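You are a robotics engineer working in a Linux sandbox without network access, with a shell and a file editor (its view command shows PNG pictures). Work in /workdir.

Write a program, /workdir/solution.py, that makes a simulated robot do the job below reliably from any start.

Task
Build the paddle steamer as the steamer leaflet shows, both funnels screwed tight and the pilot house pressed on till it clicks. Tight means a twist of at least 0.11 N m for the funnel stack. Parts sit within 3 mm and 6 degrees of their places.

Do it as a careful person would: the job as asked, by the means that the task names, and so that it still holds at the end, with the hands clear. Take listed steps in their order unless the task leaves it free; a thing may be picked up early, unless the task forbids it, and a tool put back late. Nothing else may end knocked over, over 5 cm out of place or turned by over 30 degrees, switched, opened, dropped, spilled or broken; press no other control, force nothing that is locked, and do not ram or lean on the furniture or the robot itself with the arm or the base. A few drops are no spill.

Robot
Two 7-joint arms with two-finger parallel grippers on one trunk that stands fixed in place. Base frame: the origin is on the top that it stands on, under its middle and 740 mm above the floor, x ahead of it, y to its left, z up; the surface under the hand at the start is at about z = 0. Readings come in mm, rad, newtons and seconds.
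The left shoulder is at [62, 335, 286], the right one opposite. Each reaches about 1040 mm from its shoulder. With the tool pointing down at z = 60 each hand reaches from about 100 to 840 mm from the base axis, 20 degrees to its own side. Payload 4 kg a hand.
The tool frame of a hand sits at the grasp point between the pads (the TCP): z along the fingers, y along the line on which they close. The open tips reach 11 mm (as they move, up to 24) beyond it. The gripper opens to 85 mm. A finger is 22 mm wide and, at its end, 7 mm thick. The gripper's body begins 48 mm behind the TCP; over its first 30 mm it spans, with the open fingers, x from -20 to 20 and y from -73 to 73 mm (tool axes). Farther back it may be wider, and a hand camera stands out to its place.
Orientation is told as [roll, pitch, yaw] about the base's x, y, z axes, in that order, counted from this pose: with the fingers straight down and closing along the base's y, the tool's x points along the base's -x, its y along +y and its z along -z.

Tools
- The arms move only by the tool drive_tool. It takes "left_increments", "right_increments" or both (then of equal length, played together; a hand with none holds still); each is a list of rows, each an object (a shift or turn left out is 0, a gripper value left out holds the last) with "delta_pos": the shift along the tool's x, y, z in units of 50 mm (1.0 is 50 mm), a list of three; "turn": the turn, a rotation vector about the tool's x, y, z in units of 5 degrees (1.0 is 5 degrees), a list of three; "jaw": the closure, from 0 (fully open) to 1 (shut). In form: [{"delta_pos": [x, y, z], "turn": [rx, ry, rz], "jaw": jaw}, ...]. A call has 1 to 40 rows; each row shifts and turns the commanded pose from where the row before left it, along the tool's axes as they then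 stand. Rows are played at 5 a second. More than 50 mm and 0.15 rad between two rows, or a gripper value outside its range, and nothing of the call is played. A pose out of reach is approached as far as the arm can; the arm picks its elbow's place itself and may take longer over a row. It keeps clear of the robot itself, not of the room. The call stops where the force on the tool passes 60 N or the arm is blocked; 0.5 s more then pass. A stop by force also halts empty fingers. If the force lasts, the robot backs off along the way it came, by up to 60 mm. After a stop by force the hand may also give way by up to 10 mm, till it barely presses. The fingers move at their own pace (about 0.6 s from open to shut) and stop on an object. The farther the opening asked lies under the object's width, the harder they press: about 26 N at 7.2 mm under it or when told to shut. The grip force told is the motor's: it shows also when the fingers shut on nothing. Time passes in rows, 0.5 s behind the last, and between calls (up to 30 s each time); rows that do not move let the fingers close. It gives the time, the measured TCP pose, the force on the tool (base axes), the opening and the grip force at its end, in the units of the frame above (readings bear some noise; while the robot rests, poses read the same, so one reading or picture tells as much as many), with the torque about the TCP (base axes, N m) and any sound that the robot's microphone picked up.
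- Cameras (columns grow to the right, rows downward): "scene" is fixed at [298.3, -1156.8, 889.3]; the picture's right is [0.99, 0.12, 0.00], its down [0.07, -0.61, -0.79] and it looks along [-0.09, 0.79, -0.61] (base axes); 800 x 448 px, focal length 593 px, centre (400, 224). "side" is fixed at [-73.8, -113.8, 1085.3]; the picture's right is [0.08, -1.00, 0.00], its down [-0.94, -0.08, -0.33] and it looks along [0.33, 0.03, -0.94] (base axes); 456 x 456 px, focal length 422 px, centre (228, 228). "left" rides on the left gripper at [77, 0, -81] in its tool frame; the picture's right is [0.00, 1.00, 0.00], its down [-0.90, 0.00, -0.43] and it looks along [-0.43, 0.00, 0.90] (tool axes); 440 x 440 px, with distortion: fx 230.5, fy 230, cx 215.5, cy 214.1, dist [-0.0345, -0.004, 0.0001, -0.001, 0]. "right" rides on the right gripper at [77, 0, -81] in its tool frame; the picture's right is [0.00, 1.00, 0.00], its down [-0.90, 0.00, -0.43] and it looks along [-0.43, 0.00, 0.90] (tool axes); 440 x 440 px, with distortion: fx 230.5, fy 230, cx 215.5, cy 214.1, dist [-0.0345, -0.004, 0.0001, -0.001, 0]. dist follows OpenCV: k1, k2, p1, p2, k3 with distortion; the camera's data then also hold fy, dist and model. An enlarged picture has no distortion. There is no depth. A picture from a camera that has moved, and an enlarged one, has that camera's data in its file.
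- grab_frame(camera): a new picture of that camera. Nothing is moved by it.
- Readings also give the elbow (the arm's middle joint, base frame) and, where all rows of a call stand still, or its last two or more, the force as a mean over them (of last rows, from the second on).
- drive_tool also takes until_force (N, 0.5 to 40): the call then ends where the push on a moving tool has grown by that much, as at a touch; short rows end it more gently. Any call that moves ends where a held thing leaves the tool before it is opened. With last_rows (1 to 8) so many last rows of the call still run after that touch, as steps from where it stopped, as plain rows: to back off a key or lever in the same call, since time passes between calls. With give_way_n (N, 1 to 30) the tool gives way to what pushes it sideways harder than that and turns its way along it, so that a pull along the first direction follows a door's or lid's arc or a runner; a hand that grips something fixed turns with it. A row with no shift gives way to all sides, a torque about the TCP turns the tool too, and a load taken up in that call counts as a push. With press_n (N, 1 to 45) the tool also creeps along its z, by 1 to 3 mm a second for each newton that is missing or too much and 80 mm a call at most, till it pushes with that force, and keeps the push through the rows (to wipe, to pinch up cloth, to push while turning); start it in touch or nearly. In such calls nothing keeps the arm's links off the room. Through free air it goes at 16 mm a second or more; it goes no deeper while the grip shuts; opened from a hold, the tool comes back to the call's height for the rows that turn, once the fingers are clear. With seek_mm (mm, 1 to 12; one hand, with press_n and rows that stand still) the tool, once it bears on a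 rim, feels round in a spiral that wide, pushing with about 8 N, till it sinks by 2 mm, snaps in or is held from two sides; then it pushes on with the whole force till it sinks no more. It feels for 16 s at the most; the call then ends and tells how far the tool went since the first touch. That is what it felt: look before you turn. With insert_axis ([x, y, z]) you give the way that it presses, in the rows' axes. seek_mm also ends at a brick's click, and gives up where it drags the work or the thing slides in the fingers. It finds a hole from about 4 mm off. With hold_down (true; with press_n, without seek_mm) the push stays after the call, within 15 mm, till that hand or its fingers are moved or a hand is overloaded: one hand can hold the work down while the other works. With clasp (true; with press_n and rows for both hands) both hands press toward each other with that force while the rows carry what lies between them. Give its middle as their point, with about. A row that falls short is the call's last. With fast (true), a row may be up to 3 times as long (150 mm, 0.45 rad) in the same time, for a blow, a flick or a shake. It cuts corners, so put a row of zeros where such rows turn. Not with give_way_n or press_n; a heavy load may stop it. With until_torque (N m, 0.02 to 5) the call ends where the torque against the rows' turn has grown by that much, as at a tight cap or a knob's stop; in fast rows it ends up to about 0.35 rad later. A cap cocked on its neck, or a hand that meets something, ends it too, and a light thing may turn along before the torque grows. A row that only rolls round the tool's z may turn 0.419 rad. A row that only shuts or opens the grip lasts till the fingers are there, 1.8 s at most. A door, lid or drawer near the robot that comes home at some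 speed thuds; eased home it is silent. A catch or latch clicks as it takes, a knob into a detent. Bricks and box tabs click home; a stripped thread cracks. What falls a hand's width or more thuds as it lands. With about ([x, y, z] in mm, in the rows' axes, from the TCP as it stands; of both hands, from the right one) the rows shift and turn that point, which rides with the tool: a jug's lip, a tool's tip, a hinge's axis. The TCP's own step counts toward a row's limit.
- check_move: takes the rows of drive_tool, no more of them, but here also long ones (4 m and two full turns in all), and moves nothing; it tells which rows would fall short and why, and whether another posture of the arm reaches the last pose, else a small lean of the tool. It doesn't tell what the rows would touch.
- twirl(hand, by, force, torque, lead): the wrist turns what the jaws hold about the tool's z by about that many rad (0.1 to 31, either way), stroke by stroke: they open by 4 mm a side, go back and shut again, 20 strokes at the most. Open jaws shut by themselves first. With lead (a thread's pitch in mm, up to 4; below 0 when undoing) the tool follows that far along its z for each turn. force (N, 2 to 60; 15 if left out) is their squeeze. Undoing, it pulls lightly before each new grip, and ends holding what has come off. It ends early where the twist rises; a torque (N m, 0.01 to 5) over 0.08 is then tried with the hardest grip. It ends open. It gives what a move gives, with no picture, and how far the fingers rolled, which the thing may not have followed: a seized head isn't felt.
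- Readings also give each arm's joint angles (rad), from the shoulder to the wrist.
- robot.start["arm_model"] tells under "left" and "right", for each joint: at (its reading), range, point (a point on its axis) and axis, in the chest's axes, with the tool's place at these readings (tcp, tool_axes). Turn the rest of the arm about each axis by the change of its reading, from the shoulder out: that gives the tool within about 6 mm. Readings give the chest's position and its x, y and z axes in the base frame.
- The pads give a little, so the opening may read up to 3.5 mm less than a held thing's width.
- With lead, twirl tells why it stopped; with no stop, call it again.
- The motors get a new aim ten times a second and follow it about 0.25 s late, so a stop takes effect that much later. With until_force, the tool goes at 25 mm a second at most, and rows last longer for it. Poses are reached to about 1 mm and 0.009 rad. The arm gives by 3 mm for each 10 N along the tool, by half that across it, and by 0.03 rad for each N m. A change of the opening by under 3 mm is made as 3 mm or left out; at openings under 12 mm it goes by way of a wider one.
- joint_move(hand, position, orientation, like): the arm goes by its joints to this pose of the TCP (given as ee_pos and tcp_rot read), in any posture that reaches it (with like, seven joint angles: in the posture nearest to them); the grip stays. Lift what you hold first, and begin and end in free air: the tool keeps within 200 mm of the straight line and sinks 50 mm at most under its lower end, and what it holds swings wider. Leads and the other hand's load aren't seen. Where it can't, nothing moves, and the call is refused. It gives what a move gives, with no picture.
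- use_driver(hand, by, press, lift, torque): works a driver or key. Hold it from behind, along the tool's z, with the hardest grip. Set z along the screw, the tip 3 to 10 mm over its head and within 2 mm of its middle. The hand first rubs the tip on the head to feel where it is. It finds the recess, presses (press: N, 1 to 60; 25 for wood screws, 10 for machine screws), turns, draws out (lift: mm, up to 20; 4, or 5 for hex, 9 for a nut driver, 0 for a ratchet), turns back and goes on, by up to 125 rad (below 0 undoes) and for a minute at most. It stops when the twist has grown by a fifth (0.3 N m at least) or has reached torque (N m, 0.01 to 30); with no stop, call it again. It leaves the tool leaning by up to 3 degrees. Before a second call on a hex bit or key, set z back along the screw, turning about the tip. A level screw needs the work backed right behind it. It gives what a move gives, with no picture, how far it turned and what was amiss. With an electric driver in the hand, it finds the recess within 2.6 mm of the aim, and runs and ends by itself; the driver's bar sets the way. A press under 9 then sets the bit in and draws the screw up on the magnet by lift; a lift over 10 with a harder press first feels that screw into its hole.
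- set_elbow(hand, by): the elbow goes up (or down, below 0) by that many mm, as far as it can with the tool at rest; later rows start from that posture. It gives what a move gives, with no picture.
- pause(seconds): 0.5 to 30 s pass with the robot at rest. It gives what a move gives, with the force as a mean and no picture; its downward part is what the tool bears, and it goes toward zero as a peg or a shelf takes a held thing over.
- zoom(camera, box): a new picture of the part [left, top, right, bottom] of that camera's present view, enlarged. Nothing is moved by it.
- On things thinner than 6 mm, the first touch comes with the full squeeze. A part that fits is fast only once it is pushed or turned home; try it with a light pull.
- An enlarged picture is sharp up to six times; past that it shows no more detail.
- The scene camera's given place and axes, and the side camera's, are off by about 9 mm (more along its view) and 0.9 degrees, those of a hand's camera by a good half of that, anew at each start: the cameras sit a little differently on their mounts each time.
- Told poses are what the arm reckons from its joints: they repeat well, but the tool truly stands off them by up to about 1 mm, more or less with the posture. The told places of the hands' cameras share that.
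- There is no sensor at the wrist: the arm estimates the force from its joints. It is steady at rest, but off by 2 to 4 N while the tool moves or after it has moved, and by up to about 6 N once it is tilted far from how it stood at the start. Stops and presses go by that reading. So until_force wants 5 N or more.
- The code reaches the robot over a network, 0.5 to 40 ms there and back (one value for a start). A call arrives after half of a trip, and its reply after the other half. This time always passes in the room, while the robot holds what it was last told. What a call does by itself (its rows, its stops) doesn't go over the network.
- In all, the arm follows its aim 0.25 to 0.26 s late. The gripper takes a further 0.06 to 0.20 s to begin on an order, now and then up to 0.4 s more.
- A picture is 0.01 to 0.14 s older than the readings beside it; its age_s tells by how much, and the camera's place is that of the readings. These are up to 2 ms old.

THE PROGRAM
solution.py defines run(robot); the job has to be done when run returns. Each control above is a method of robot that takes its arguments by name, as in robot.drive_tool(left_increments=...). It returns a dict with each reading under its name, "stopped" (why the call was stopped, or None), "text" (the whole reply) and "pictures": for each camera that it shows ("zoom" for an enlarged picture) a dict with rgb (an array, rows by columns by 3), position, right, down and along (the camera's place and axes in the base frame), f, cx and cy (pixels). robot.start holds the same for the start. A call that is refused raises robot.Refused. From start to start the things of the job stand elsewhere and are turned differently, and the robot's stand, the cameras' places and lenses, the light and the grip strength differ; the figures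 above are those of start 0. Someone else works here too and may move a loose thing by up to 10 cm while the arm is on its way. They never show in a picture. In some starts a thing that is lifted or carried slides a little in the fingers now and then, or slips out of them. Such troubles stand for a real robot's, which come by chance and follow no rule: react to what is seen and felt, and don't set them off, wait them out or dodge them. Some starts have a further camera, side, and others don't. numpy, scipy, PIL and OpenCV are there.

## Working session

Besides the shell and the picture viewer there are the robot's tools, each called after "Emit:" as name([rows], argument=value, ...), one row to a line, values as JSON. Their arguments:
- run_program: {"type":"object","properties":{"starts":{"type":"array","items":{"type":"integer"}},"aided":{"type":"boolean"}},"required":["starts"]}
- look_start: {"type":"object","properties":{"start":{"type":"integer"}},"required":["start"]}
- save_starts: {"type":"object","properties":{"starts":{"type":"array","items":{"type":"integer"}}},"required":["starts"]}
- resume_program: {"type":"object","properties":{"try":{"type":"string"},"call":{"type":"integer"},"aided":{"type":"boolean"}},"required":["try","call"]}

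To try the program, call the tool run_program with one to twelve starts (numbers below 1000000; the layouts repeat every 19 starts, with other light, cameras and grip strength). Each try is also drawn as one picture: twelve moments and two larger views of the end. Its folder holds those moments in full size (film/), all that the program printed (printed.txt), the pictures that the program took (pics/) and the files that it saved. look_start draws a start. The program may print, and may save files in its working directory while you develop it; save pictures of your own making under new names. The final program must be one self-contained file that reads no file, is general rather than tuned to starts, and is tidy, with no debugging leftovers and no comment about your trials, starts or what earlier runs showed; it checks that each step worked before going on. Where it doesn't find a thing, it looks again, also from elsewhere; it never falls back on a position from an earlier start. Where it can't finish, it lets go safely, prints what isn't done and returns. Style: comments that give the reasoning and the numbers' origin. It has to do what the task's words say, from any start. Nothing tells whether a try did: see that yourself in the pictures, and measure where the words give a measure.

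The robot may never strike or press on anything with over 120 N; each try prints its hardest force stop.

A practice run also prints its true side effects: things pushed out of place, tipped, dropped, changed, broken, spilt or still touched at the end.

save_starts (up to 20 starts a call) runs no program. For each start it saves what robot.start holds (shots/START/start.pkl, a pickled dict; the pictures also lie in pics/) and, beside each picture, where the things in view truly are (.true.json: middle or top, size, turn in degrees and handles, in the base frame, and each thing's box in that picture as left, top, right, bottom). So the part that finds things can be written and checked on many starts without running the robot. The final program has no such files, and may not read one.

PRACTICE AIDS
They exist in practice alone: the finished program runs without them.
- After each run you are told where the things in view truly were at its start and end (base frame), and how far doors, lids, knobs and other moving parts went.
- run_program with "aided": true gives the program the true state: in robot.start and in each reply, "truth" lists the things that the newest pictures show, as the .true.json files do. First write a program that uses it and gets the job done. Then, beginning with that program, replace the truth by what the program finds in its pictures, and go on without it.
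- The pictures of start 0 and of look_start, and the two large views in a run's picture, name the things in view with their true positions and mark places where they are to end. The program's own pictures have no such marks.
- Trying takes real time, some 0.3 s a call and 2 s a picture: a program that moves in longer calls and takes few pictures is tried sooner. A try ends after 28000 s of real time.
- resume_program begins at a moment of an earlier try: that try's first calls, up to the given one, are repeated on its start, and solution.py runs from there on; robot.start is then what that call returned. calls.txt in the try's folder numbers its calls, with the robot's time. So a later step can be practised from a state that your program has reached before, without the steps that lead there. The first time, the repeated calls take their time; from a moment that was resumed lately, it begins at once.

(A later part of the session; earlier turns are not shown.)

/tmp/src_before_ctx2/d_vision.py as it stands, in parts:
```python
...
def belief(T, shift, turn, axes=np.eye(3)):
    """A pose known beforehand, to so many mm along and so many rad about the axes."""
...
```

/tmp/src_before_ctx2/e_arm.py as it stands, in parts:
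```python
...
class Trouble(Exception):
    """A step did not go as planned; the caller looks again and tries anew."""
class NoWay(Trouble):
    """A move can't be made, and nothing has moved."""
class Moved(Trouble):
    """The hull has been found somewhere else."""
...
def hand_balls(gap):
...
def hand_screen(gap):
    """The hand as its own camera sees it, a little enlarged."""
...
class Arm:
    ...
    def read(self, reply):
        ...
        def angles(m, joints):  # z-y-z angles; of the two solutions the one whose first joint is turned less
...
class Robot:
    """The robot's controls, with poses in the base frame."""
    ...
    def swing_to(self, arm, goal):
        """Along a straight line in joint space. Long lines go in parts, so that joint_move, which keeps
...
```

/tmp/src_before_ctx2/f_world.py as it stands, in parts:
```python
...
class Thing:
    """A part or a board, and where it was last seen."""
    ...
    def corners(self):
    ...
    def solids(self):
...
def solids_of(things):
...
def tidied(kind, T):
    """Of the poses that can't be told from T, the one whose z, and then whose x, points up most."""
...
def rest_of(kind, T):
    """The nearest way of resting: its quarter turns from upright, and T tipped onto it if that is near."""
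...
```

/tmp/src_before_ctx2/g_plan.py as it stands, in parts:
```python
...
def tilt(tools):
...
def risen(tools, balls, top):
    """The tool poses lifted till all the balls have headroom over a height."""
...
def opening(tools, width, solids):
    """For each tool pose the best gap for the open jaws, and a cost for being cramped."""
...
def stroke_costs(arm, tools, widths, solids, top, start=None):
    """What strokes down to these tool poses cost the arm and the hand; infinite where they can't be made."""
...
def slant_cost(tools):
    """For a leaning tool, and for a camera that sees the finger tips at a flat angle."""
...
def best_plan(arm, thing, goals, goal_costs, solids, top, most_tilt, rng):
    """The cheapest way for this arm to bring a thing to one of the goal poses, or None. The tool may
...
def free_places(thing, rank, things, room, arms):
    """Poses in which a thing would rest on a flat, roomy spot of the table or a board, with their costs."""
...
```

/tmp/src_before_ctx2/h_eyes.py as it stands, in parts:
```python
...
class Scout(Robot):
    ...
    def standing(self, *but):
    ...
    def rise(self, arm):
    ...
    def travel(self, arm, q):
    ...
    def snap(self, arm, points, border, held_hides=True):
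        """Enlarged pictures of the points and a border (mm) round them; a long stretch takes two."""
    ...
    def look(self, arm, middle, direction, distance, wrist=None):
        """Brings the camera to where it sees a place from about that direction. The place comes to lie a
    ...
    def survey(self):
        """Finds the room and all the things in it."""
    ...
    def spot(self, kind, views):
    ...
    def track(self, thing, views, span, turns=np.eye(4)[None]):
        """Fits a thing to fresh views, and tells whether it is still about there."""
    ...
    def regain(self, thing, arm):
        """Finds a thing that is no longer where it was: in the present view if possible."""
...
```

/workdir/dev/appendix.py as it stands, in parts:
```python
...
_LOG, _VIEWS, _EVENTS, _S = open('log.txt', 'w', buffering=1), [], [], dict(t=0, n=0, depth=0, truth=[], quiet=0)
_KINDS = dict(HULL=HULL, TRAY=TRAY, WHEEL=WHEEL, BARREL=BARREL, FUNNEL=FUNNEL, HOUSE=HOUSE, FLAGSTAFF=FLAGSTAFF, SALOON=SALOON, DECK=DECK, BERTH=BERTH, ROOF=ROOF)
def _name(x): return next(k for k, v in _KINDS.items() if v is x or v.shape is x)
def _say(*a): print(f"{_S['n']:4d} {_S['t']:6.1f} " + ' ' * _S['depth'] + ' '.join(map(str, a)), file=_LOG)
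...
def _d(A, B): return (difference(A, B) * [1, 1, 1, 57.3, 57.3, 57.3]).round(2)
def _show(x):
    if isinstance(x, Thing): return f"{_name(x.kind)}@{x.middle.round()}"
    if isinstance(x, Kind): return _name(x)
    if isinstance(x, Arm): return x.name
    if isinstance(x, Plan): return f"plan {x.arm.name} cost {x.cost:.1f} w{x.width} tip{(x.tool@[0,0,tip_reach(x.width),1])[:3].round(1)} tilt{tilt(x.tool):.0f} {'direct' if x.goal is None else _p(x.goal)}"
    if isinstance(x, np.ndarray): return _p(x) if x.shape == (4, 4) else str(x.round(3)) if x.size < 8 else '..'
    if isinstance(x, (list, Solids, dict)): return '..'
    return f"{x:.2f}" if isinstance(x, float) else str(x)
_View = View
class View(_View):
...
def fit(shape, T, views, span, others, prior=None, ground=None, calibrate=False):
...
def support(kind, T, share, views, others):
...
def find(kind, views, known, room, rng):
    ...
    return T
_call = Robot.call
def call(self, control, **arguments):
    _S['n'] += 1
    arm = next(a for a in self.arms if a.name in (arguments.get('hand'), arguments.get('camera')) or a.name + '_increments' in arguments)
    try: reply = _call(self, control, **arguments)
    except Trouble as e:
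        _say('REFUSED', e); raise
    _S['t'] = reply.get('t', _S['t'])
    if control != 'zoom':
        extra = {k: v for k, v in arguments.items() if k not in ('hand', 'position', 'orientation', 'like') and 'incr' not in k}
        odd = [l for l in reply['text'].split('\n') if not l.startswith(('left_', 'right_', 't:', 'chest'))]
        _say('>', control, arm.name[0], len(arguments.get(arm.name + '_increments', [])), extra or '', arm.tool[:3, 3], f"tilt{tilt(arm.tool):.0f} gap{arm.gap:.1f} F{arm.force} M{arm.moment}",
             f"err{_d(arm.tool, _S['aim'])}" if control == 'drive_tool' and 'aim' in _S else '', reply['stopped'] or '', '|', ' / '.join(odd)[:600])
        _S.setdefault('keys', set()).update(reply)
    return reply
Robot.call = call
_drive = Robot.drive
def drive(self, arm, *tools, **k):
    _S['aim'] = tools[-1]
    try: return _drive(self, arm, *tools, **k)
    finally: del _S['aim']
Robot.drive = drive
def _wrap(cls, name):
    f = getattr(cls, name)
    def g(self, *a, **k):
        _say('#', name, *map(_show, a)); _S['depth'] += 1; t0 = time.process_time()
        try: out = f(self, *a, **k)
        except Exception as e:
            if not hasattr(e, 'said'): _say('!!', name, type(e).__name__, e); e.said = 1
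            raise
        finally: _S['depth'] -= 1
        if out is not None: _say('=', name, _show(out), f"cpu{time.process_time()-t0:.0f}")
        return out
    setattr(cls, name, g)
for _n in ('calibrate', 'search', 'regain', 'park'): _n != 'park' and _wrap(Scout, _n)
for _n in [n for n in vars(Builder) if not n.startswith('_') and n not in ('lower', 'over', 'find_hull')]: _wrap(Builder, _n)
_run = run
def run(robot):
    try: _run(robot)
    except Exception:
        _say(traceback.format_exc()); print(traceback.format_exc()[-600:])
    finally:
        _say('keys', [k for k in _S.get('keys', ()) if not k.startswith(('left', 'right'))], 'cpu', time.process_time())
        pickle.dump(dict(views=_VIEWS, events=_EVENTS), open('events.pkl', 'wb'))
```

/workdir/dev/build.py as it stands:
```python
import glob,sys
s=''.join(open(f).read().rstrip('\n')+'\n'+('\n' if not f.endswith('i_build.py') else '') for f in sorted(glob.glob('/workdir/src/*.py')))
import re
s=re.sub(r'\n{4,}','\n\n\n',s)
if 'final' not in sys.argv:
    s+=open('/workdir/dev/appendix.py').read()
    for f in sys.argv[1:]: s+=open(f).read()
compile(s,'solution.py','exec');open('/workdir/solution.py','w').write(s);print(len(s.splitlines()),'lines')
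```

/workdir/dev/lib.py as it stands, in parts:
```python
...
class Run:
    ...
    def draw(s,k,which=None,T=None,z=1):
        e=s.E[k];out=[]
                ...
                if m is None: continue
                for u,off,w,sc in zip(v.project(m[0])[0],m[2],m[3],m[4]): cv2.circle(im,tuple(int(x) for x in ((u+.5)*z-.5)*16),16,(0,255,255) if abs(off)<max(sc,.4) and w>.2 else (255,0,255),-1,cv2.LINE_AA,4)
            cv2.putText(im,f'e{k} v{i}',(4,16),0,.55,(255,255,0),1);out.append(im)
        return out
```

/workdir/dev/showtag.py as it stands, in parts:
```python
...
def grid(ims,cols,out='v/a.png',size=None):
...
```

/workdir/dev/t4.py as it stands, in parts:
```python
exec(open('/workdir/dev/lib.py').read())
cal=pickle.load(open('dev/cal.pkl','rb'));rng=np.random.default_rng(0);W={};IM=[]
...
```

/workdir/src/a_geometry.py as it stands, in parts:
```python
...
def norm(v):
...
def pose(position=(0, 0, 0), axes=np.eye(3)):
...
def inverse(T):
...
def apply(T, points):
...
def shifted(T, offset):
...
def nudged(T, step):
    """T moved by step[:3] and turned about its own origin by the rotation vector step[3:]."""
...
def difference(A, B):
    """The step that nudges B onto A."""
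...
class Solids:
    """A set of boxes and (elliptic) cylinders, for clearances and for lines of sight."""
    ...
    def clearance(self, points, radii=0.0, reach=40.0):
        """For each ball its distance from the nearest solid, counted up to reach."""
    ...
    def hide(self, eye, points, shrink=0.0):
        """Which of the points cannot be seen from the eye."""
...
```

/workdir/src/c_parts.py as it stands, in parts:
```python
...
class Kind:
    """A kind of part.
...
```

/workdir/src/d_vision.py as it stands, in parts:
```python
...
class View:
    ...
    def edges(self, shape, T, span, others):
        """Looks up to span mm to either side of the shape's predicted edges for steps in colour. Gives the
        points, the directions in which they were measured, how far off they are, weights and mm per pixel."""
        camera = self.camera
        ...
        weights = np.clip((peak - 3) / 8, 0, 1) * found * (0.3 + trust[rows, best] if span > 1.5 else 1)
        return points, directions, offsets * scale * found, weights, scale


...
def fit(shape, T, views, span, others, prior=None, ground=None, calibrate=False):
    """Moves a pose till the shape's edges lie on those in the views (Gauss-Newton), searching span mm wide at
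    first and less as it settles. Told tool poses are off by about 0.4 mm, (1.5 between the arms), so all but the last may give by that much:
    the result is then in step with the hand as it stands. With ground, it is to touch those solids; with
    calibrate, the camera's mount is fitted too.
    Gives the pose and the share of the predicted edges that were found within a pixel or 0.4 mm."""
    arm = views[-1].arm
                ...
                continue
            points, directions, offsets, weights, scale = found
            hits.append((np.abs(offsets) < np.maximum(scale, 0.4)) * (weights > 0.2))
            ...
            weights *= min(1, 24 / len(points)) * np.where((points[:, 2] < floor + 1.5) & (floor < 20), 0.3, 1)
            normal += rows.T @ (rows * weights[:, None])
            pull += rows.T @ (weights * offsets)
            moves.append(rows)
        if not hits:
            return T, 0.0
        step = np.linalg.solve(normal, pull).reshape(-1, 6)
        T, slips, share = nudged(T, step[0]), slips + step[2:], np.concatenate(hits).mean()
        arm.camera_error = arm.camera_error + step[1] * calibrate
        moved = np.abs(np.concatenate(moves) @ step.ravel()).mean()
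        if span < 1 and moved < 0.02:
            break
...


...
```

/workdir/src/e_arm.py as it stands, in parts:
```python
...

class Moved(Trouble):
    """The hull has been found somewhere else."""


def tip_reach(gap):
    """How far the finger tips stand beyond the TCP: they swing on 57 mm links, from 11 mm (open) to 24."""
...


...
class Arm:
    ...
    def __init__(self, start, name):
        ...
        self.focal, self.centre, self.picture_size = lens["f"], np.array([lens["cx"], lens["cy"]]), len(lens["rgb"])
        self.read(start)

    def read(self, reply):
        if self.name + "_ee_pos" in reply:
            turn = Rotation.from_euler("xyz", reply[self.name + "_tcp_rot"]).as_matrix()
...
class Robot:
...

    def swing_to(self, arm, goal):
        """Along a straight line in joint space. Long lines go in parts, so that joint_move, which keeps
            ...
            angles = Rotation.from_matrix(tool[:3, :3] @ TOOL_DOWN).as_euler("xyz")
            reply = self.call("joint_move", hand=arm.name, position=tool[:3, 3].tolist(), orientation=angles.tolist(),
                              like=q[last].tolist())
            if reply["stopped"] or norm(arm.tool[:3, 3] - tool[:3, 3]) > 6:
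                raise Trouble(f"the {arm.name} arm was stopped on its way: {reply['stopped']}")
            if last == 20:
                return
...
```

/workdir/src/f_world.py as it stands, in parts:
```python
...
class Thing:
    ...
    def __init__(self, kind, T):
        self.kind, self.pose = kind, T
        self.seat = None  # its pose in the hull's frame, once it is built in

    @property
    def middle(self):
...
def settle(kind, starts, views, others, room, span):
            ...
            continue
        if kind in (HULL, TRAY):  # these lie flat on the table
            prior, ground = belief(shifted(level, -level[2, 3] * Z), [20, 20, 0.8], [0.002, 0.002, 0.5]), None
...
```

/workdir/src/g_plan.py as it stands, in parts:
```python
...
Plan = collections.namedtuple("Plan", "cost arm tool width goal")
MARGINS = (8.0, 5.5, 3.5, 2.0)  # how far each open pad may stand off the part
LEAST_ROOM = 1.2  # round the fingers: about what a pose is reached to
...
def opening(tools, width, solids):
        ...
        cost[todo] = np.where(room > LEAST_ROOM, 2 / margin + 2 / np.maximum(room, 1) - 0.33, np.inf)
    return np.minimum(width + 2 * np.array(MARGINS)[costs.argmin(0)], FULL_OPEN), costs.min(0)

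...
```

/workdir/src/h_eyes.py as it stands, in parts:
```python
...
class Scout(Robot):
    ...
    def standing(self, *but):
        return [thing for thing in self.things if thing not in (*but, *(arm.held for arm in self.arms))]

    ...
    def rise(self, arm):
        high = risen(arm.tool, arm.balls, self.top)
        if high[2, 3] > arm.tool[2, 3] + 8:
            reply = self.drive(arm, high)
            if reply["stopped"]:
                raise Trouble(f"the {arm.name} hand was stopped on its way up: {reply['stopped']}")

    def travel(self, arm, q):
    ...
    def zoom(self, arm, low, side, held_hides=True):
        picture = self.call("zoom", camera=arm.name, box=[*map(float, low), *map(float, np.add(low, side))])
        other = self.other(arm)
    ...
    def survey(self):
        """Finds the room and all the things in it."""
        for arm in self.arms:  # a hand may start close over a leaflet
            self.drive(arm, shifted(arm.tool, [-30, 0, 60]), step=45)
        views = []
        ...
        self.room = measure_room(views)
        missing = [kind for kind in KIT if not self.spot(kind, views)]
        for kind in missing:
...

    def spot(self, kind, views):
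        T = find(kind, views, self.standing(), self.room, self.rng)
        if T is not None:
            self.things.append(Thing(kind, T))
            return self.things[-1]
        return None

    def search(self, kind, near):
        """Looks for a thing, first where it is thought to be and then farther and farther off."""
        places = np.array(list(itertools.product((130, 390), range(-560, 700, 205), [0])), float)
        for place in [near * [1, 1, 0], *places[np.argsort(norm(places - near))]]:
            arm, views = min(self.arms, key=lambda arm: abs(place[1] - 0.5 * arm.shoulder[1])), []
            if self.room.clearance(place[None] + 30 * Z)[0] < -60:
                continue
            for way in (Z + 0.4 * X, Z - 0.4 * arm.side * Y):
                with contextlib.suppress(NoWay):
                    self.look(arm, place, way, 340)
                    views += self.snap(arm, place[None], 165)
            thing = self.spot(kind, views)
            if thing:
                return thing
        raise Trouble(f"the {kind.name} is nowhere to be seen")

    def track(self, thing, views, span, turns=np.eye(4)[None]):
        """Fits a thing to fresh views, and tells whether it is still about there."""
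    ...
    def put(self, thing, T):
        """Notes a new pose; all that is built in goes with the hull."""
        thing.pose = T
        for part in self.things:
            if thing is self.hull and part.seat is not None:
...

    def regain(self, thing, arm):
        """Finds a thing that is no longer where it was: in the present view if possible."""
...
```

View /workdir/v/a.png

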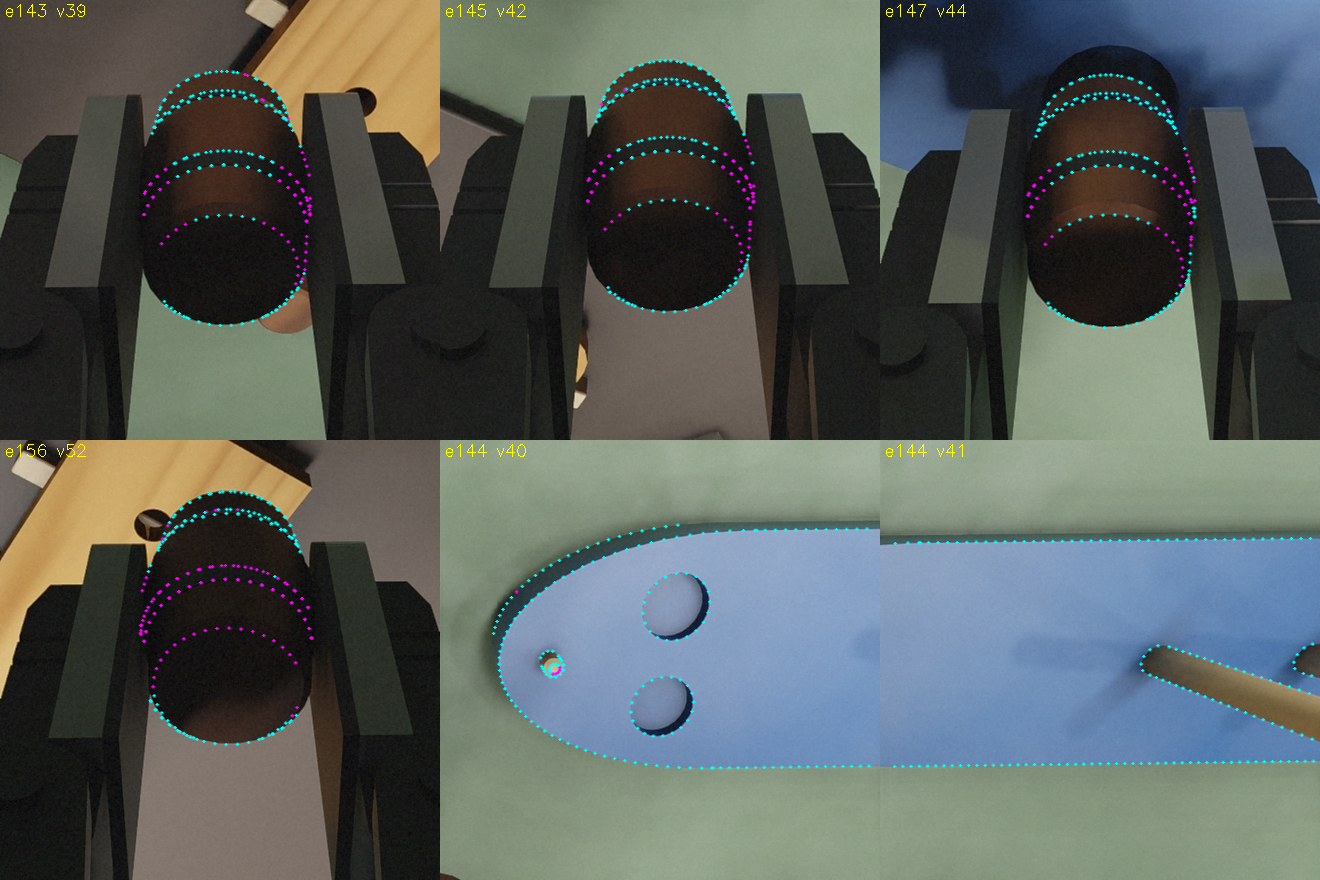

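```bash
cd /workdir && cat > dev/sub.py <<'E'
def sub(f,a,b,n=1):
    f=f if '/' in f else __import__('glob').glob(f'/workdir/src/{f}_*.py')[0]
    s=open(f).read()
    assert s.count(a)>=1,(f,a)
    assert n==0 or s.count(a)==n,(f,a,s.count(a))
    open(f,'w').write(s.replace(a,b))
def between(f,a,b,new):
    "replace from the start of a up to (not including) b; b=None: to the end"
    f=f if '/' in f else __import__('glob').glob(f'/workdir/src/{f}_*.py')[0]
    s=open(f).read()
    assert s.count(a)==1,(f,a,s.count(a))
    i=s.index(a);j=len(s) if b is None else s.index(b,i+1)
    open(f,'w').write(s[:i]+new+s[j:])
E
python3 - <<'E'
exec(open('dev/sub.py').read())
sub('d','''points, the directions in which they were measured, how far off they are, weights and mm per pixel."""''',
'''points, the directions in which they were measured, how far off they are, weights, mm per pixel, and
        for the outline whether those directions point out of the shape (1) or into it (-1)."""''')
sub('d','return points, directions, offsets * scale * found, weights, scale','return points, directions, offsets * scale * found, weights, scale, side')
sub('d','points, directions, offsets, weights, scale = found','points, directions, offsets, weights, scale, side = found')
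sub('d','''            normal += rows.T @ (rows * weights[:, None])
            pull += rows.T @ (weights * offsets)
            moves.append(rows)
''','''            moves.append(rows)
            # Blur and glare make a whole outline look a little too large or small, which must not pass for
            # a change of distance: as much of the offsets as such a swelling explains is taken out.
            give = weights * side / (weights @ side ** 2 + 1 / (0.08 ** 2 + (0.25 * scale.mean()) ** 2))
            weighted = (rows - np.outer(side, give @ rows)).T * weights
            normal += weighted @ rows
            pull += weighted @ offsets
''')
sub('d','''    first and less as it settles. Told tool poses are off by about 0.4 mm, (1.5 between the arms), so all but the last may give by that much:
    the result is then in step with the hand as it stands. With ground, it is to touch those solids; with
    calibrate, the camera's mount is fitted too.
''','''    first and less as it settles. Told tool poses are off by about 0.4 mm (1.5 between the arms), so all but the
    last may give by that much: the result is then in step with the hand as it stands. With ground, it is to
    touch those solids; with calibrate, the camera's mount is fitted too.
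''')
# arm
sub('e','''class Moved(Trouble):
    """The hull has been found somewhere else."""


''','')
sub('e','''        self.read(start)

''','''        self.read(start)
        self.aim = self.tool  # the commanded pose; rows count from it, and the tool scatters round it by 0.3 mm

''')
between('e','''    def call(self, control, **arguments):''','''    def swing_to(''','''    def call(self, arm, control, **arguments):
        try:
            reply = getattr(self.robot, control)(**arguments)
        except self.robot.Refused as refusal:
            raise NoWay(f"{control} was refused: {refusal}") from None
        arm.read(reply)
        if reply["stopped"] or norm(arm.aim[:3, 3] - arm.tool[:3, 3]) > 2.5:
            arm.aim = arm.tool
        if arm.held and arm.gap < arm.width - 6:
            thing, arm.held = arm.held, None
            thing.pose, thing.lost = arm.tool @ arm.grip, True
            raise Trouble(f"the {thing.kind.name} slipped out of the fingers")
        return reply

''')
sub('e','''            reply = self.call("joint_move", hand=arm.name, position=tool[:3, 3].tolist(), orientation=angles.tolist(),
                              like=q[last].tolist())
            if reply["stopped"] or norm(arm.tool[:3, 3] - tool[:3, 3]) > 6:
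                raise Trouble(f"the {arm.name} arm was stopped on its way: {reply['stopped']}")
''','''            reply = self.call(arm, "joint_move", hand=arm.name, position=tool[:3, 3].tolist(),
                              orientation=angles.tolist(), like=q[last].tolist())
            if reply["stopped"] or norm(arm.tool[:3, 3] - tool[:3, 3]) > 6:
                raise Trouble(f"the {arm.name} arm was stopped on its way: {reply['stopped']}")
            arm.aim = tool
''')
between('e','''    def drive(self, arm, *tools''',None,'''    def rows(self, arm, rows, **options):
        return self.call(arm, "drive_tool", **{arm.name + "_increments": rows}, **options)

    def drive(self, arm, *tools, step=20.0, gap=None, **options):
        """Straight through the given tool poses, by step mm a row. Tells whether it was stopped."""
        path = [arm.aim]
        for tool in tools:
            start, change = path[-1], difference(tool, path[-1])
            count = int(max(norm(change[:3]) / step, norm(change[3:]) / 0.1)) + 1
            path += [nudged(start, change * (k + 1) / count) for k in range(count)]
        rows = [{"delta_pos": (move[:3, 3] / 50).tolist(),
                 "turn": (Rotation.from_matrix(move[:3, :3]).as_rotvec(degrees=True) / 5).tolist()}
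                for move in inverse(path[:-1]) @ path[1:]]
        if gap is not None:
            rows[0]["jaw"] = closure(gap)
        for first in range(0, len(rows), 40):
            arm.aim = path[min(first + 40, len(rows))]
            if self.rows(arm, rows[first:first + 40], **options)["stopped"]:
                return True
        return False

    def jaws(self, arm, gap):
        self.rows(arm, [{"jaw": closure(gap)}])
''')
sub('e','''def tip_reach(gap):''','''def closure(gap):
    return float(np.clip(1 - gap / FULL_OPEN, 0, 1))


def tip_reach(gap):''')
sub('f','''        self.seat = None  # its pose in the hull's frame, once it is built in
''','''        self.seat = None  # its pose in the hull's frame, once it is built in
        self.lost = False  # it is no longer where it was last seen
''')
sub('f',"if kind in (HULL, TRAY):  # these lie flat on the table","if not kind.pinches:  # the hull and the boards lie flat on the table")
sub('g','MARGINS = (8.0, 5.5, 3.5, 2.0)  # how far each open pad may stand off the part','MARGINS = (8.0, 5.5, 3.5, 2.0)  # how far each open pad may stand off the part')
sub('g','''    return np.minimum(width + 2 * np.array(MARGINS)[costs.argmin(0)], FULL_OPEN), costs.min(0)''',
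'''    margins = np.where(costs.min(0) < np.inf, np.array(MARGINS)[costs.argmin(0)], min(MARGINS))
    return np.minimum(width + 2 * margins, FULL_OPEN), costs.min(0)''')
sub('h','''        return [thing for thing in self.things if thing not in (*but, *(arm.held for arm in self.arms))]''',
'''        return [thing for thing in self.things if not thing.lost and thing not in (*but, *(arm.held for arm in self.arms))]''')
sub('h','''        high = risen(arm.tool, arm.balls, self.top)
        if high[2, 3] > arm.tool[2, 3] + 8:
            reply = self.drive(arm, high)
            if reply["stopped"]:
                raise Trouble(f"the {arm.name} hand was stopped on its way up: {reply['stopped']}")
''','''        high = risen(arm.aim, arm.balls, self.top)
        if high[2, 3] > arm.aim[2, 3] + 8 and self.drive(arm, high):
            raise Trouble(f"the {arm.name} hand was stopped on its way up")
''')
sub('h','self.call("zoom", camera','self.call(arm, "zoom", camera')
sub('h','''        for arm in self.arms:  # a hand may start close over a leaflet
            self.drive(arm, shifted(arm.tool, [-30''','''        for arm in self.arms:  # a hand may start close over a leaflet
            self.drive(arm, shifted(arm.aim, [-30''')
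sub('h','''        thing.pose = T
        for part''','''        thing.pose, thing.lost = T, False
        for part''')
between('h','''    def spot(self, kind, views):''','''    def track(''','''    def spot(self, kind, views):
        T = find(kind, views, self.standing(), self.room, self.rng)
        if T is not None:
            self.things.append(Thing(kind, T))
        return T is not None

    def search(self, kind, near, known):
        """Looks for a thing, first where it is thought to be and then farther and farther off; gives its pose."""
        places = np.array(list(itertools.product((130, 390), range(-560, 700, 205), [0])), float)
        for place in [near * [1, 1, 0], *places[np.argsort(norm(places - near))]]:
            arm, views = min(self.arms, key=lambda arm: abs(place[1] - 0.5 * arm.shoulder[1])), []
            if self.room.clearance(place[None] + 30 * Z)[0] < -60:
                continue
            for way in (Z + 0.4 * X, Z - 0.4 * arm.side * Y):
                with contextlib.suppress(NoWay):
                    self.look(arm, place, way, 340)
                    views += self.snap(arm, place[None], 165)
            T = find(kind, views, known, self.room, self.rng)
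            if T is not None:
                return T
        raise Trouble(f"the {kind.name} is nowhere to be seen")

''')
between('h','''    def regain(self, thing, arm):''',None,'''    def regain(self, thing):
        """Finds a lost thing. The hull is looked for together with all that is built in."""
        kind, riders = thing.kind, [part for part in self.things if thing is self.hull and part.seat is not None]
        if riders:
            pieces = kind.shape.pieces + [piece.at(part.seat) for part in riders for piece in part.kind.shape.pieces]
            kind = Kind(kind.name, pieces, kind.shape.step, kind.colour, kind.rests, alike=HALF_TURNS[:2])
        self.put(thing, self.search(kind, thing.middle, self.standing(*riders)))
''')
between('h','''        missing = [kind for kind in KIT''','''    def spot(''','''        for kind in KIT:
            T = find(kind, views, self.standing(), self.room, self.rng)
            self.things.append(Thing(kind, pose([300, 0, 0]) if T is None else T))
            self.things[-1].lost = T is None
        self.hull = self.things[0]
        for thing in self.things:
            if thing.lost:
                with contextlib.suppress(Trouble):  # it is looked for again when its turn comes
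                    self.regain(thing)

''')
between('h','''    def spot(self, kind, views):''','''    def search(''','')
sub('dev/lib.py','for u,off,w,sc in zip','for u,off,w,sc in zip')
E
cat > src/i_build.py <<'E'

# ----------------------------------------------------------------------------------------------
# Handling: taking a part, and putting it down on the table or on its seat.
# ----------------------------------------------------------------------------------------------

TOUCH = 8.0  # N; the force reading is off by up to 4 N in motion


class Handler(Scout):

    def over(self, arm, tools, width, costs=0.0, but=None):
        """Goes high over the best of these tool poses, in a posture that serves for the stroke down to it."""
        if not len(tools):
            raise NoWay("the part is held the wrong way for that")
        q, more = stroke_costs(arm, tools, np.full(len(tools), width), self.solids(arm, but), self.top)
        return self.go(arm, risen(tools, arm.balls, self.top), costs + more + slant_cost(tools), q)

    def lower(self, arm, *tools, gap=None):
        """Down through what should be free air."""
        if self.drive(arm, *tools, step=5, gap=gap, until_force=1.5 * TOUCH):
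            raise Trouble(f"the {arm.name} hand met something on its way down")

    def follow(self, thing, views, fresh, span):
        """Checks in fresh views that a thing has not been moved, and then fits it to the earlier views too."""
        if not self.track(thing, fresh, span, thing.kind.alike if span > 5 else np.eye(4)[None]):
            thing.lost = True
            raise Trouble(f"the {thing.kind.name} is not where it was")
        views += fresh
        if len(views) > len(fresh) and not self.track(thing, views, 1.5):
            views[:] = fresh

    def reach(self, thing, plan):
        """Brings the open jaws round a thing. It is looked at from high up, from just over it and from
        between the jaws, as it may be moved at any time."""
        arm, planned, views = plan.arm, thing.pose, []
        self.over(arm, planned[None] @ plan.tool, plan.width, but=thing)
        for stage in range(3):
            self.follow(thing, views, self.snap(arm, thing.corners, 8 if stage else 20), 3 if stage else 6)
            tool, change = thing.pose @ plan.tool, difference(thing.pose, planned)
            gap, cost = opening(tool[None], plan.width, self.solids(arm, thing))
            if norm(change[:3]) > 20 or norm(change[3:]) > 0.2 or cost[0] == np.inf:
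                raise Trouble(f"the {thing.kind.name} lies otherwise than was thought")
            if stage == 0:
                self.lower(arm, risen(tool, hand_balls(gap[0]), thing.corners[:, 2].max() + 12 - HEADROOM), gap=gap[0])
            elif norm(difference(tool, arm.aim)[:3]) > 1.5:
                self.lower(arm, pose([*tool[:2, 3], arm.aim[2, 3]], tool[:3, :3]), tool, gap=gap[0])

    def pick_up(self, thing, plan):
        arm = plan.arm
        self.reach(thing, plan)
        gap = arm.gap
        self.jaws(arm, 0)
        if not -5 < arm.gap - plan.width < 2:  # the pads give by up to 3.5 mm
            self.jaws(arm, gap)
            raise Trouble(f"the jaws did not close well on the {thing.kind.name}")
        arm.held, arm.grip, arm.width = thing, inverse(arm.tool) @ thing.pose, plan.width
        self.check_grip(arm)
        self.drive(arm, shifted(arm.aim, 15 * Z), step=5)
        self.rise(arm)

    def check_grip(self, arm):
        """Measures how the part sits in the hand. One view can't tell its distance well, so the old grip
        stands unless the part has plainly slid down, or swung round the line on which the pads close."""
        shape, T, axes = arm.held.kind.shape, arm.tool @ arm.grip, arm.tool[:3, :3]
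        views = self.snap(arm, apply(T, shape.corners), 10, held_hides=False)
        best, share = fit(shape, T, views, 1.5, Solids(), belief(T, 0.6, 0.02, axes))
        if share < 0.8:
            share += 0.08
            for slide, turn in itertools.product((0, 4, 9), (0, -0.15, 0.15, -0.35, 0.35)):
                pads = arm.tool[:3, 3] + (tip_reach(arm.width) - 8) * axes[:, 2]
                start = pose(pads - slide * Z, rot(axes[:, 1], turn)) @ pose(-pads) @ T
                found, new = fit(shape, start, views, 4, Solids(), belief(start, [2, 0.6, 3], [0.02, 0.1, 0.02], axes))
                if new > share and support(arm.held.kind, found, new, views, Solids()):
                    best, share = found, new
        arm.grip = inverse(arm.tool) @ best

    def let_go(self, arm):
        gap = opening(arm.tool[None], arm.width, self.solids(arm))[0][0]
        thing, arm.held = arm.held, None
        self.put(thing, arm.tool @ arm.grip)
        self.jaws(arm, gap)

    def feel_down(self, arm, tool, entry):
        """Down to 2 mm under a tool pose, or till a touch; gives the height left. A stop comes 0.25 s late,
        so the rows are 1 mm long where a touch is to be expected: round the entry, and at the end."""
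        heights = [arm.aim[2, 3] - tool[2, 3]]
        while heights[-1] > -2:
            heights.append(heights[-1] - (4 if 7 < heights[-1] < entry - 5 else 1))
        self.drive(arm, *shifted(tool, np.outer(heights, Z)), step=5, until_force=TOUCH)
        return arm.tool[2, 3] - tool[2, 3]

    def push(self, arm, force, rows=3, **options):
        """Presses straight down."""
        reply = self.rows(arm, [{}] * rows, press_n=force, insert_axis=(-arm.tool[2, :3]).tolist(), **options)
        arm.aim = arm.tool
        return reply

    def set_down(self, arm):
        """Stands the held part on a free spot, as nearly upright as the grip allows."""
        thing = arm.held
        for rank in range(len(thing.kind.rests)):
            goals, costs = free_places(thing, rank, self.standing(), self.room, self.arms)
            tools = goals @ inverse(arm.grip)
            keep = (tilt(tools) < 68) & (np.abs(tools[:, 2, 1]) < 0.55)
            with contextlib.suppress(NoWay):
                goal = goals[keep][self.over(arm, tools[keep], arm.width, costs[keep])]
                break
        else:
            raise Trouble(f"there is no free place for the {thing.kind.name}")
        for height in (20, 4):
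            self.check_grip(arm)
            tool = goal @ inverse(arm.grip)
            self.lower(arm, shifted(tool, height * Z))
        if self.feel_down(arm, shifted(tool, -3 * Z), 0) > 7:
            raise Trouble(f"the spot for the {thing.kind.name} was not free")
        self.let_go(arm)

    def side_look(self, arm, base):
        """The held part hides its seat from right above, so the hand first goes aside for a look."""
        high, posture = arm.aim, arm.joints
        tools = shifted(high, np.concatenate([ANY_TURN[::3, 0] * way for way in (60, 110)]))
        points = base.corners[::3]
        screen, seen = hand_screen(arm.gap) + arm.held.kind.shape.solids.at(arm.grip), []
        for tool in tools:
            p = apply(inverse(tool @ CAMERA_MOUNT), points)
            eye = (tool @ CAMERA_MOUNT)[:3, 3]
            seen.append((~screen.at(tool).hide(eye, points) & (np.abs(p[:, :2]).max(1) < 0.85 * p[:, 2])).mean())
        views = []
        with contextlib.suppress(NoWay):
            self.go(arm, tools, norm(difference(tools, high)[:, :3]) / 100 - 5 * np.array(seen))
            self.follow(base, views, self.snap(arm, base.corners, 12), 6)
            self.travel(arm, arm.follow(posture, high))
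        return views

    def fit_on(self, arm, seat):
        """Lines the held part up over its seat and lowers it there."""
        thing, kind = arm.held, arm.held.kind
        seats = seat @ kind.same
        tools = self.hull.pose @ seats @ inverse(arm.grip)
        keep = (tilt(tools) < (8 if kind is FUNNEL else 55)) & (np.abs(tools[:, 2, 1]) < 0.55)
        seat = seats[keep][self.over(arm, tools[keep], arm.width)]
        views = self.side_look(arm, self.hull)
        for height in (kind.entry + 6, kind.entry + 3):
            self.check_grip(arm)
            self.follow(self.hull, views, self.snap(arm, self.hull.corners, 8), 3)
            goal = self.hull.pose @ seat
            if kind is HOUSE:  # its peg is on the roof, which has some play on the posts
                roof = next(part for part in self.things if part.kind is ROOF)
                self.track(roof, views + self.snap(arm, roof.corners, 8), 3)
                goal = roof.pose @ inverse(roof.seat) @ seat
            tool = goal @ inverse(arm.grip)
            self.lower(arm, shifted(tool, height * Z))
        enough = kind.entry - 2 if kind in (FUNNEL, HOUSE) else 2
        left = self.feel_down(arm, tool, kind.entry)
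        if left > enough:
            self.push(arm, 10, seek_mm=5)
            left = self.feel_down(arm, pose([*arm.aim[:2, 3], tool[2, 3]], tool[:3, :3]), kind.entry)
        self.check_grip(arm)
        if (arm.tool @ arm.grip)[2, 3] - goal[2, 3] > enough + 0.5:
            raise Trouble(f"the {kind.name} stuck over its seat")


# ----------------------------------------------------------------------------------------------
# Building.
# ----------------------------------------------------------------------------------------------

TWIST = 0.17  # N m: half as much again as "tight", to cover the error of the torque reading


class Builder(Handler):

    def plan(self, thing, seat):
        """Straight to its seat if that can be done, else to a free spot, standing as upright as it can."""
        def best(goals, costs, most_tilt):
            plans = [best_plan(arm, thing, goals, costs + (np.abs(arm.joints - PARKED).max() < 0.2),
                               self.solids(arm, thing), self.top, most_tilt, self.rng) for arm in self.arms]
            return min(filter(None, plans), key=lambda plan: plan.cost, default=None)

        kind = thing.kind
        thing.pose, rank = tidied(kind, thing.pose), rest_of(kind, thing.pose)[0]
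        if rank == 0:
            plan = best(self.hull.pose @ seat @ kind.same, np.zeros(len(kind.same)), (47, 1 if kind is FUNNEL else 47))
            if plan:
                return plan._replace(goal=None)
        for rank in range(rank + 1):
            plan = best(*free_places(thing, rank, self.standing(), self.room, self.arms), (62, 62))
            if plan:
                return plan
        raise Trouble(f"there is no room to take hold of the {kind.name}")

    def offset(self, thing, seat):
        """How far a part is off its seat: sideways and upwards in mm, and in degrees."""
        changes = difference(inverse(self.hull.pose) @ thing.pose @ thing.kind.same, seat)
        change = changes[norm(changes[:, 3:]).argmin()]
        return norm(change[:2]), change[2], np.degrees(norm(change[3:5] if thing.kind.round else change[3:]))

    def on_guide(self, thing, seat):
        aside, up, turn = self.offset(thing, seat)
        return aside < 3 and turn < 8 and -3 < up < (thing.kind.entry if thing.kind in (FUNNEL, HOUSE) else 2.5)

    def tighten(self, arm):
        arm.held = None
        for _ in range(3):
            reply = self.call(arm, "twirl", hand=arm.name, by=31.0, force=15, torque=TWIST, lead=THREAD_PITCH)
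            arm.aim = arm.tool
            if reply["stopped"]:
                break

    def press(self, arm):
        for force in (15, 25, 35, 45):
            if "click" in self.push(arm, force, 8)["text"]:
                break

    def inspect(self, arm, thing):
        """Looks at a part that has just been let go, from where the hand is and from higher up."""
        views = self.snap(arm, thing.corners, 8)
        self.rise(arm)
        views += self.snap(arm, thing.corners, 8) + self.snap(arm, self.hull.corners, 8)
        others = solids_of(self.standing(thing))
        T, share = fit(thing.kind.shape, thing.pose, views, 3, others, belief(thing.pose, 1.5, 0.04))
        thing.pose, thing.lost = T, not support(thing.kind, T, share, views, others)
        self.follow(self.hull, [], views, 3)

    def advance(self, thing, seat, staged):
        """Takes one part a stage further towards its seat."""
        arm = next((arm for arm in self.arms if arm.held is thing), None)
        if not arm:
            plan = self.plan(thing, seat)
            arm, staged = plan.arm, plan.goal is not None
            self.pick_up(thing, plan)
        if staged:
            return self.set_down(arm)
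        self.fit_on(arm, seat)
        if thing.kind is FUNNEL:
            self.tighten(arm)
            thing.pose = self.hull.pose @ seat
        else:
            if thing.kind is HOUSE:
                self.press(arm)
            self.let_go(arm)
        return self.inspect(arm, thing)

    def build_in(self, kind, seat):
        """One step of the leaflet. Whatever goes wrong, it goes on from where the part then is."""
        thing = min((thing for thing in self.things if thing.kind is kind and thing.seat is None), key=lambda t: t.lost)
        misses = 0
        for _ in range(10):
            try:
                for lost in (self.hull, thing):
                    if lost.lost:
                        self.regain(lost)
                held = any(arm.held for arm in self.arms)
                if not held and self.on_guide(thing, seat):
                    seats = seat @ kind.same
                    thing.seat = seats[norm(difference(self.hull.pose @ seats, thing.pose)[:, 3:]).argmin()]
                    return self.put(self.hull, self.hull.pose)
                misses *= held
                self.advance(thing, seat, misses > 2)
            except NoWay:
                misses = 3
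            except Trouble:
                misses += 1
        raise Trouble(f"the {kind.name} could not be built in")


def run(robot):
    builder = Builder(robot)
    try:
        builder.survey()
        for kind, seat in STEPS:
            builder.build_in(kind, pose(seat))
    except Trouble as trouble:
        print("Not done:", trouble)
    for arm in builder.arms:
        builder.rise(arm)
E
python3 - <<'E'
exec(open('/workdir/dev/sub.py').read())
f='/workdir/dev/appendix.py'
between(f,'_call = Robot.call','def _wrap','''_call = Robot.call
class _Spy:
    def __init__(s, robot): s.r, s.start, s.Refused = robot, robot.start, robot.Refused
    def __getattr__(s, k):
        def f(**a):
            _S['reply'] = getattr(s.r, k)(**a); return _S['reply']
        return f
def call(self, arm, control, **arguments):
    _S['n'] += 1; _S['reply'] = None; aim = arm.aim; t0 = _S['t']
    try: return _call(self, arm, control, **arguments)
    finally:
        reply = _S['reply']
        if reply is None: _say('REFUSED', control)
        else:
            _S['t'] = reply.get('t', _S['t'])
            if control != 'zoom':
                extra = {k: (np.round(v, 2) if isinstance(v, list) else v) for k, v in arguments.items() if k not in ('hand', 'position', 'orientation', 'like') and 'incr' not in k}
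                odd = [l for l in reply['text'].split('\\n') if not l.startswith(('left_', 'right_', 't:', 'chest')) and 'joints allow a turn' not in l]
                _say('>', control[:5], arm.name[0], len(arguments.get(arm.name + '_increments', [])), extra or '', arm.tool[:3, 3], f"tilt{tilt(arm.tool):.0f} gap{arm.gap:.1f} F{arm.force} M{arm.moment}",
                     f"err{_d(arm.tool, aim)[:3]}" if control == 'drive_tool' else '', ('STOP ' + reply['stopped'][:200]) if reply['stopped'] else '', '|', ' / '.join(odd).replace(reply['stopped'] or '@@', '')[:600])
                _S.setdefault('keys', set()).update(reply)
Robot.call = call
''')
between(f,"for _n in ('calibrate'","_run = run",'''for _n in ('calibrate', 'search', 'regain'): _wrap(Scout, _n)
for _c in (Handler, Builder):
    for _n in [n for n in vars(_c) if not n.startswith('_') and n not in ('lower', 'over', 'follow', 'push', 'on_guide', 'advance', 'check_grip') and callable(vars(_c)[n])]: _wrap(_c, _n)
_check = Handler.check_grip
def check_grip(self, arm):
    g, n = arm.grip, len(_EVENTS); _S['quiet'] += 1
    try: _check(self, arm)
    finally: _S['quiet'] -= 1
    _say(f"e{n}+{len(_EVENTS)-n-1} grip", _name(arm.held.kind), 'change', _d(arm.grip, g), f"share {_EVENTS[n]['out'][1]:.2f} best {max(e['out'][1] for e in _EVENTS[n:]):.2f}")
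Handler.check_grip = check_grip
''')
sub(f,"try: _run(robot)","try: _run(_Spy(robot))")
sub(f,"def _name(x): return next(k for k, v in _KINDS.items() if v is x or v.shape is x)","def _name(x): return next((k for k, v in _KINDS.items() if v is x or v.shape is x), 'HULL')")
sub(f,"    if isinstance(x, (list, Solids, dict)): return '..'\n","    if isinstance(x, (list, Solids, dict)): return '..'\n    if isinstance(x, tuple): return ' '.join(map(_show, x))\n")
E
python3 dev/build.py && python3 -c "
import time;t=time.time()
import os;os.chdir('/tmp');exec(open('/workdir/solution.py').read());print(time.time()-t)"; cat dev/t4.py
```

```text
1925 lines
0.5776631832122803
exec(open('/workdir/dev/lib.py').read())
cal=pickle.load(open('dev/cal.pkl','rb'));rng=np.random.default_rng(0);W={};IM=[]
for r in RUNS:
    if len(sys.argv)>1 and r[-2:] not in sys.argv[1:]: continue
    arms,V,T=loadviews(r);V=[v for v in V if v.tag=='tile'];t0=time.time()
    for h,a in arms.items(): a.camera_error=cal[r,h][0]
    room=measure_room(V);row=[f"L{room.poses[3,1,3]-room.halves[3,1]:.0f} R{room.poses[5,1,3]+room.halves[5,1]:.0f}"]
    row+=[str(len(room.poses)-7)]
    for v in V: v.screen+=room
    known=[]
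    for K in KIT:
        DEBUG=K.name==os.environ.get('K');th=find(K,V,known,room,rng)
        if th is None: row.append('MISS '+K.name);continue
        known.append(th);ts=[t for t in T if KINDS.get(t['name']) is K]
        if not ts: continue
        t=min(ts,key=lambda t:norm(th.middle-t['centre']));e=th.middle-t['centre'];R=th.pose[:3,:3];tilt=degrees_between(R[:,2],Z);dy=np.degrees(wrap(np.arctan2(R[1,0],R[0,0])-rad(t['yaw'])))
        if K.round or t['tilt']>30 and K is not WHEEL: dy=0
        if K is HOUSE: dy=(dy+45)%90-45
        if K is WHEEL: dy=(dy+90)%180-90
        dt=tilt-t['tilt'] if K is not BARREL and K is not WHEEL else ((tilt-t['tilt']+22)%45-22) if K is WHEEL else abs(tilt-90)-abs(t['tilt']-90)
        if (norm(e)>3.5 and not(K is TRAY and norm(e)>200)) or abs(dy)>4 and norm(e)<200 or abs(dt)>4: row.append(f'{K.name}{e.round()} yaw{dy:.0f} tilt{tilt:.0f}/{t["tilt"]}')
    if len(sys.argv)>1: IM+=[overlay(v,[(t.kind.shape,t.pose) for t in known]) for v in V]
    W[r]=(room,[(list(KINDS.values()).index(t.kind),t.pose) for t in known])
    print(r[-2:],' '.join(row),f'{time.time()-t0:.0f}s',flush=True)
if len(sys.argv)==1: pickle.dump({k:((v[0].poses,v[0].halves,v[0].round),v[1]) for k,v in W.items()},open('dev/worlds.pkl','wb'))
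else: grid(IM,4)
```

```bash
cd /workdir && sed -i 's/def follow(self, thing, views, fresh, span)/def confirm(self, thing, views, fresh, span)/; s/self\.follow(/self.confirm(/' src/i_build.py && sed -i "s/'over', 'follow'/'over', 'confirm'/" dev/appendix.py && python3 - <<'E'
exec(open('/workdir/dev/sub.py').read())
f='/workdir/dev/t4.py'
sub(f,"    for v in V: v.screen+=room\n","")
sub(f,"        known.append(th);","        th=Thing(K,th);known.append(th);")
sub(f,"if len(sys.argv)>1: IM+=","if os.environ.get('IM'): IM+=")
sub(f,"else: grid(IM,4)","elif IM: grid(IM,4)")
E
export OMP_NUM_THREADS=1 OPENBLAS_NUM_THREADS=1; (python3 dev/t4.py 38 39 40 41 42 43 44 45 46 47 > /tmp/a.txt 2>&1 &  python3 dev/t4.py 48 49 50 51 52 53 54 55 56 > /tmp/b.txt 2>&1; wait); cat /tmp/a.txt /tmp/b.txt
```

```text
38 L-3000 R3000 3 24s
39 L-3000 R3000 3 23s
40 L-3000 R3000 3 paddle wheel[ 2.  2. -5.] yaw1 tilt1/0 25s
41 L-3000 R3000 3 saloon block[-1.  3. -3.] yaw0 tilt1/0 berth block[-1. -2. -3.] yaw-0 tilt2/0 23s
42 L-3000 R3000 3 saloon block[ 2.  5. -1.] yaw-0 tilt1/0 promenade deck[ 2.  3. -0.] yaw-1 tilt2/0 paddle wheel[3. 4. 1.] yaw-1 tilt1/0 MISS funnel 26s
43 L-3000 R3000 3 saloon block[-4.  4. -3.] yaw-0 tilt2/0 24s
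44 L-3000 R3000 3 MISS flagstaff 25s
45 L-3000 R3000 3 saloon block[0. 4. 0.] yaw0 tilt2/0 berth block[-2. -0.  0.] yaw179 tilt7/8 paddle wheel[0. 4. 1.] yaw0 tilt1/135 board[ 0.  1. -1.] yaw-180 tilt0/0 funnel[-1. -1. -1.] yaw0 tilt94/103 25s
46 L-3000 R3000 3 paddle wheel[ 2.  3. -5.] yaw3 tilt2/21 23s
47 L-3000 R3000 3 paddle wheel[ 0. -0. -4.] yaw-0 tilt1/0 board[ 1. -2. -0.] yaw-180 tilt0/0 28s
48 L-3000 R3000 3 board[ 0.  1. -1.] yaw-180 tilt0/0 MISS flagstaff 28s
49 L-3000 R3000 3 funnel[-1. -1. -2.] yaw0 tilt98/103 23s
50 L-3000 R3000 3 saloon block[-1.  2. -3.] yaw-0 tilt1/0 berth block[-1. -3. -2.] yaw0 tilt1/0 27s
51 L-3000 R3000 3 saloon block[-2.  3. -2.] yaw-1 tilt2/0 board[-0.  0. -0.] yaw-180 tilt0/0 24s
52 L-3000 R3000 3 barrel[3. 1. 4.] yaw0 tilt1/90 25s
53 L-3000 R3000 3 paddle wheel[ 1.  4. -8.] yaw-0 tilt1/0 22s
54 L-3000 R3000 3 flagstaff[156. 400.  -6.] yaw129 tilt92/0 27s
55 L-3000 R3000 3 berth block[-1. -2. -3.] yaw-0 tilt2/0 25s
56 L-3000 R3000 3 saloon block[-1.  3. -4.] yaw1 tilt1/0 paddle wheel[ 1.  2. -3.] yaw0 tilt0/0 board[ 2. -1.  0.] yaw-180 tilt0/0 25s
```

```bash
cd /workdir && export OMP_NUM_THREADS=1 OPENBLAS_NUM_THREADS=1; sed "s#/workdir/src/#/tmp/src_before_ctx2/#" dev/lib.py > /tmp/lib_old.py; sed "s#/workdir/dev/lib.py#/tmp/lib_old.py#" dev/t4.py > /tmp/t4_old.py; (python3 /tmp/t4_old.py 42 44 48 > /tmp/a.txt 2>&1 &  python3 /tmp/t4_old.py 52 54 53 > /tmp/b.txt 2>&1; wait); cat /tmp/a.txt /tmp/b.txt; python3 dev/build.py
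```

```text
42 L-3000 R3000 3 saloon block[ 2.  5. -2.] yaw-1 tilt2/0 promenade deck[2. 3. 0.] yaw-1 tilt1/0 paddle wheel[3. 4. 1.] yaw-0 tilt1/0 board[3. 3. 1.] yaw-0 tilt0/0 MISS funnel 25s
44 L-3000 R3000 3 board[-1.  5. -0.] yaw0 tilt0/0 MISS flagstaff 23s
48 L-3000 R3000 3 flagstaff[ 0.  6. -6.] yaw0 tilt77/67 24s
52 L-3000 R3000 3 24s
53 L-3000 R3000 3 paddle wheel[ 1.  4. -8.] yaw0 tilt1/0 20s
54 L-3000 R3000 3 flagstaff[157. 391.  -0.] yaw142 tilt90/0 26s
1925 lines
```

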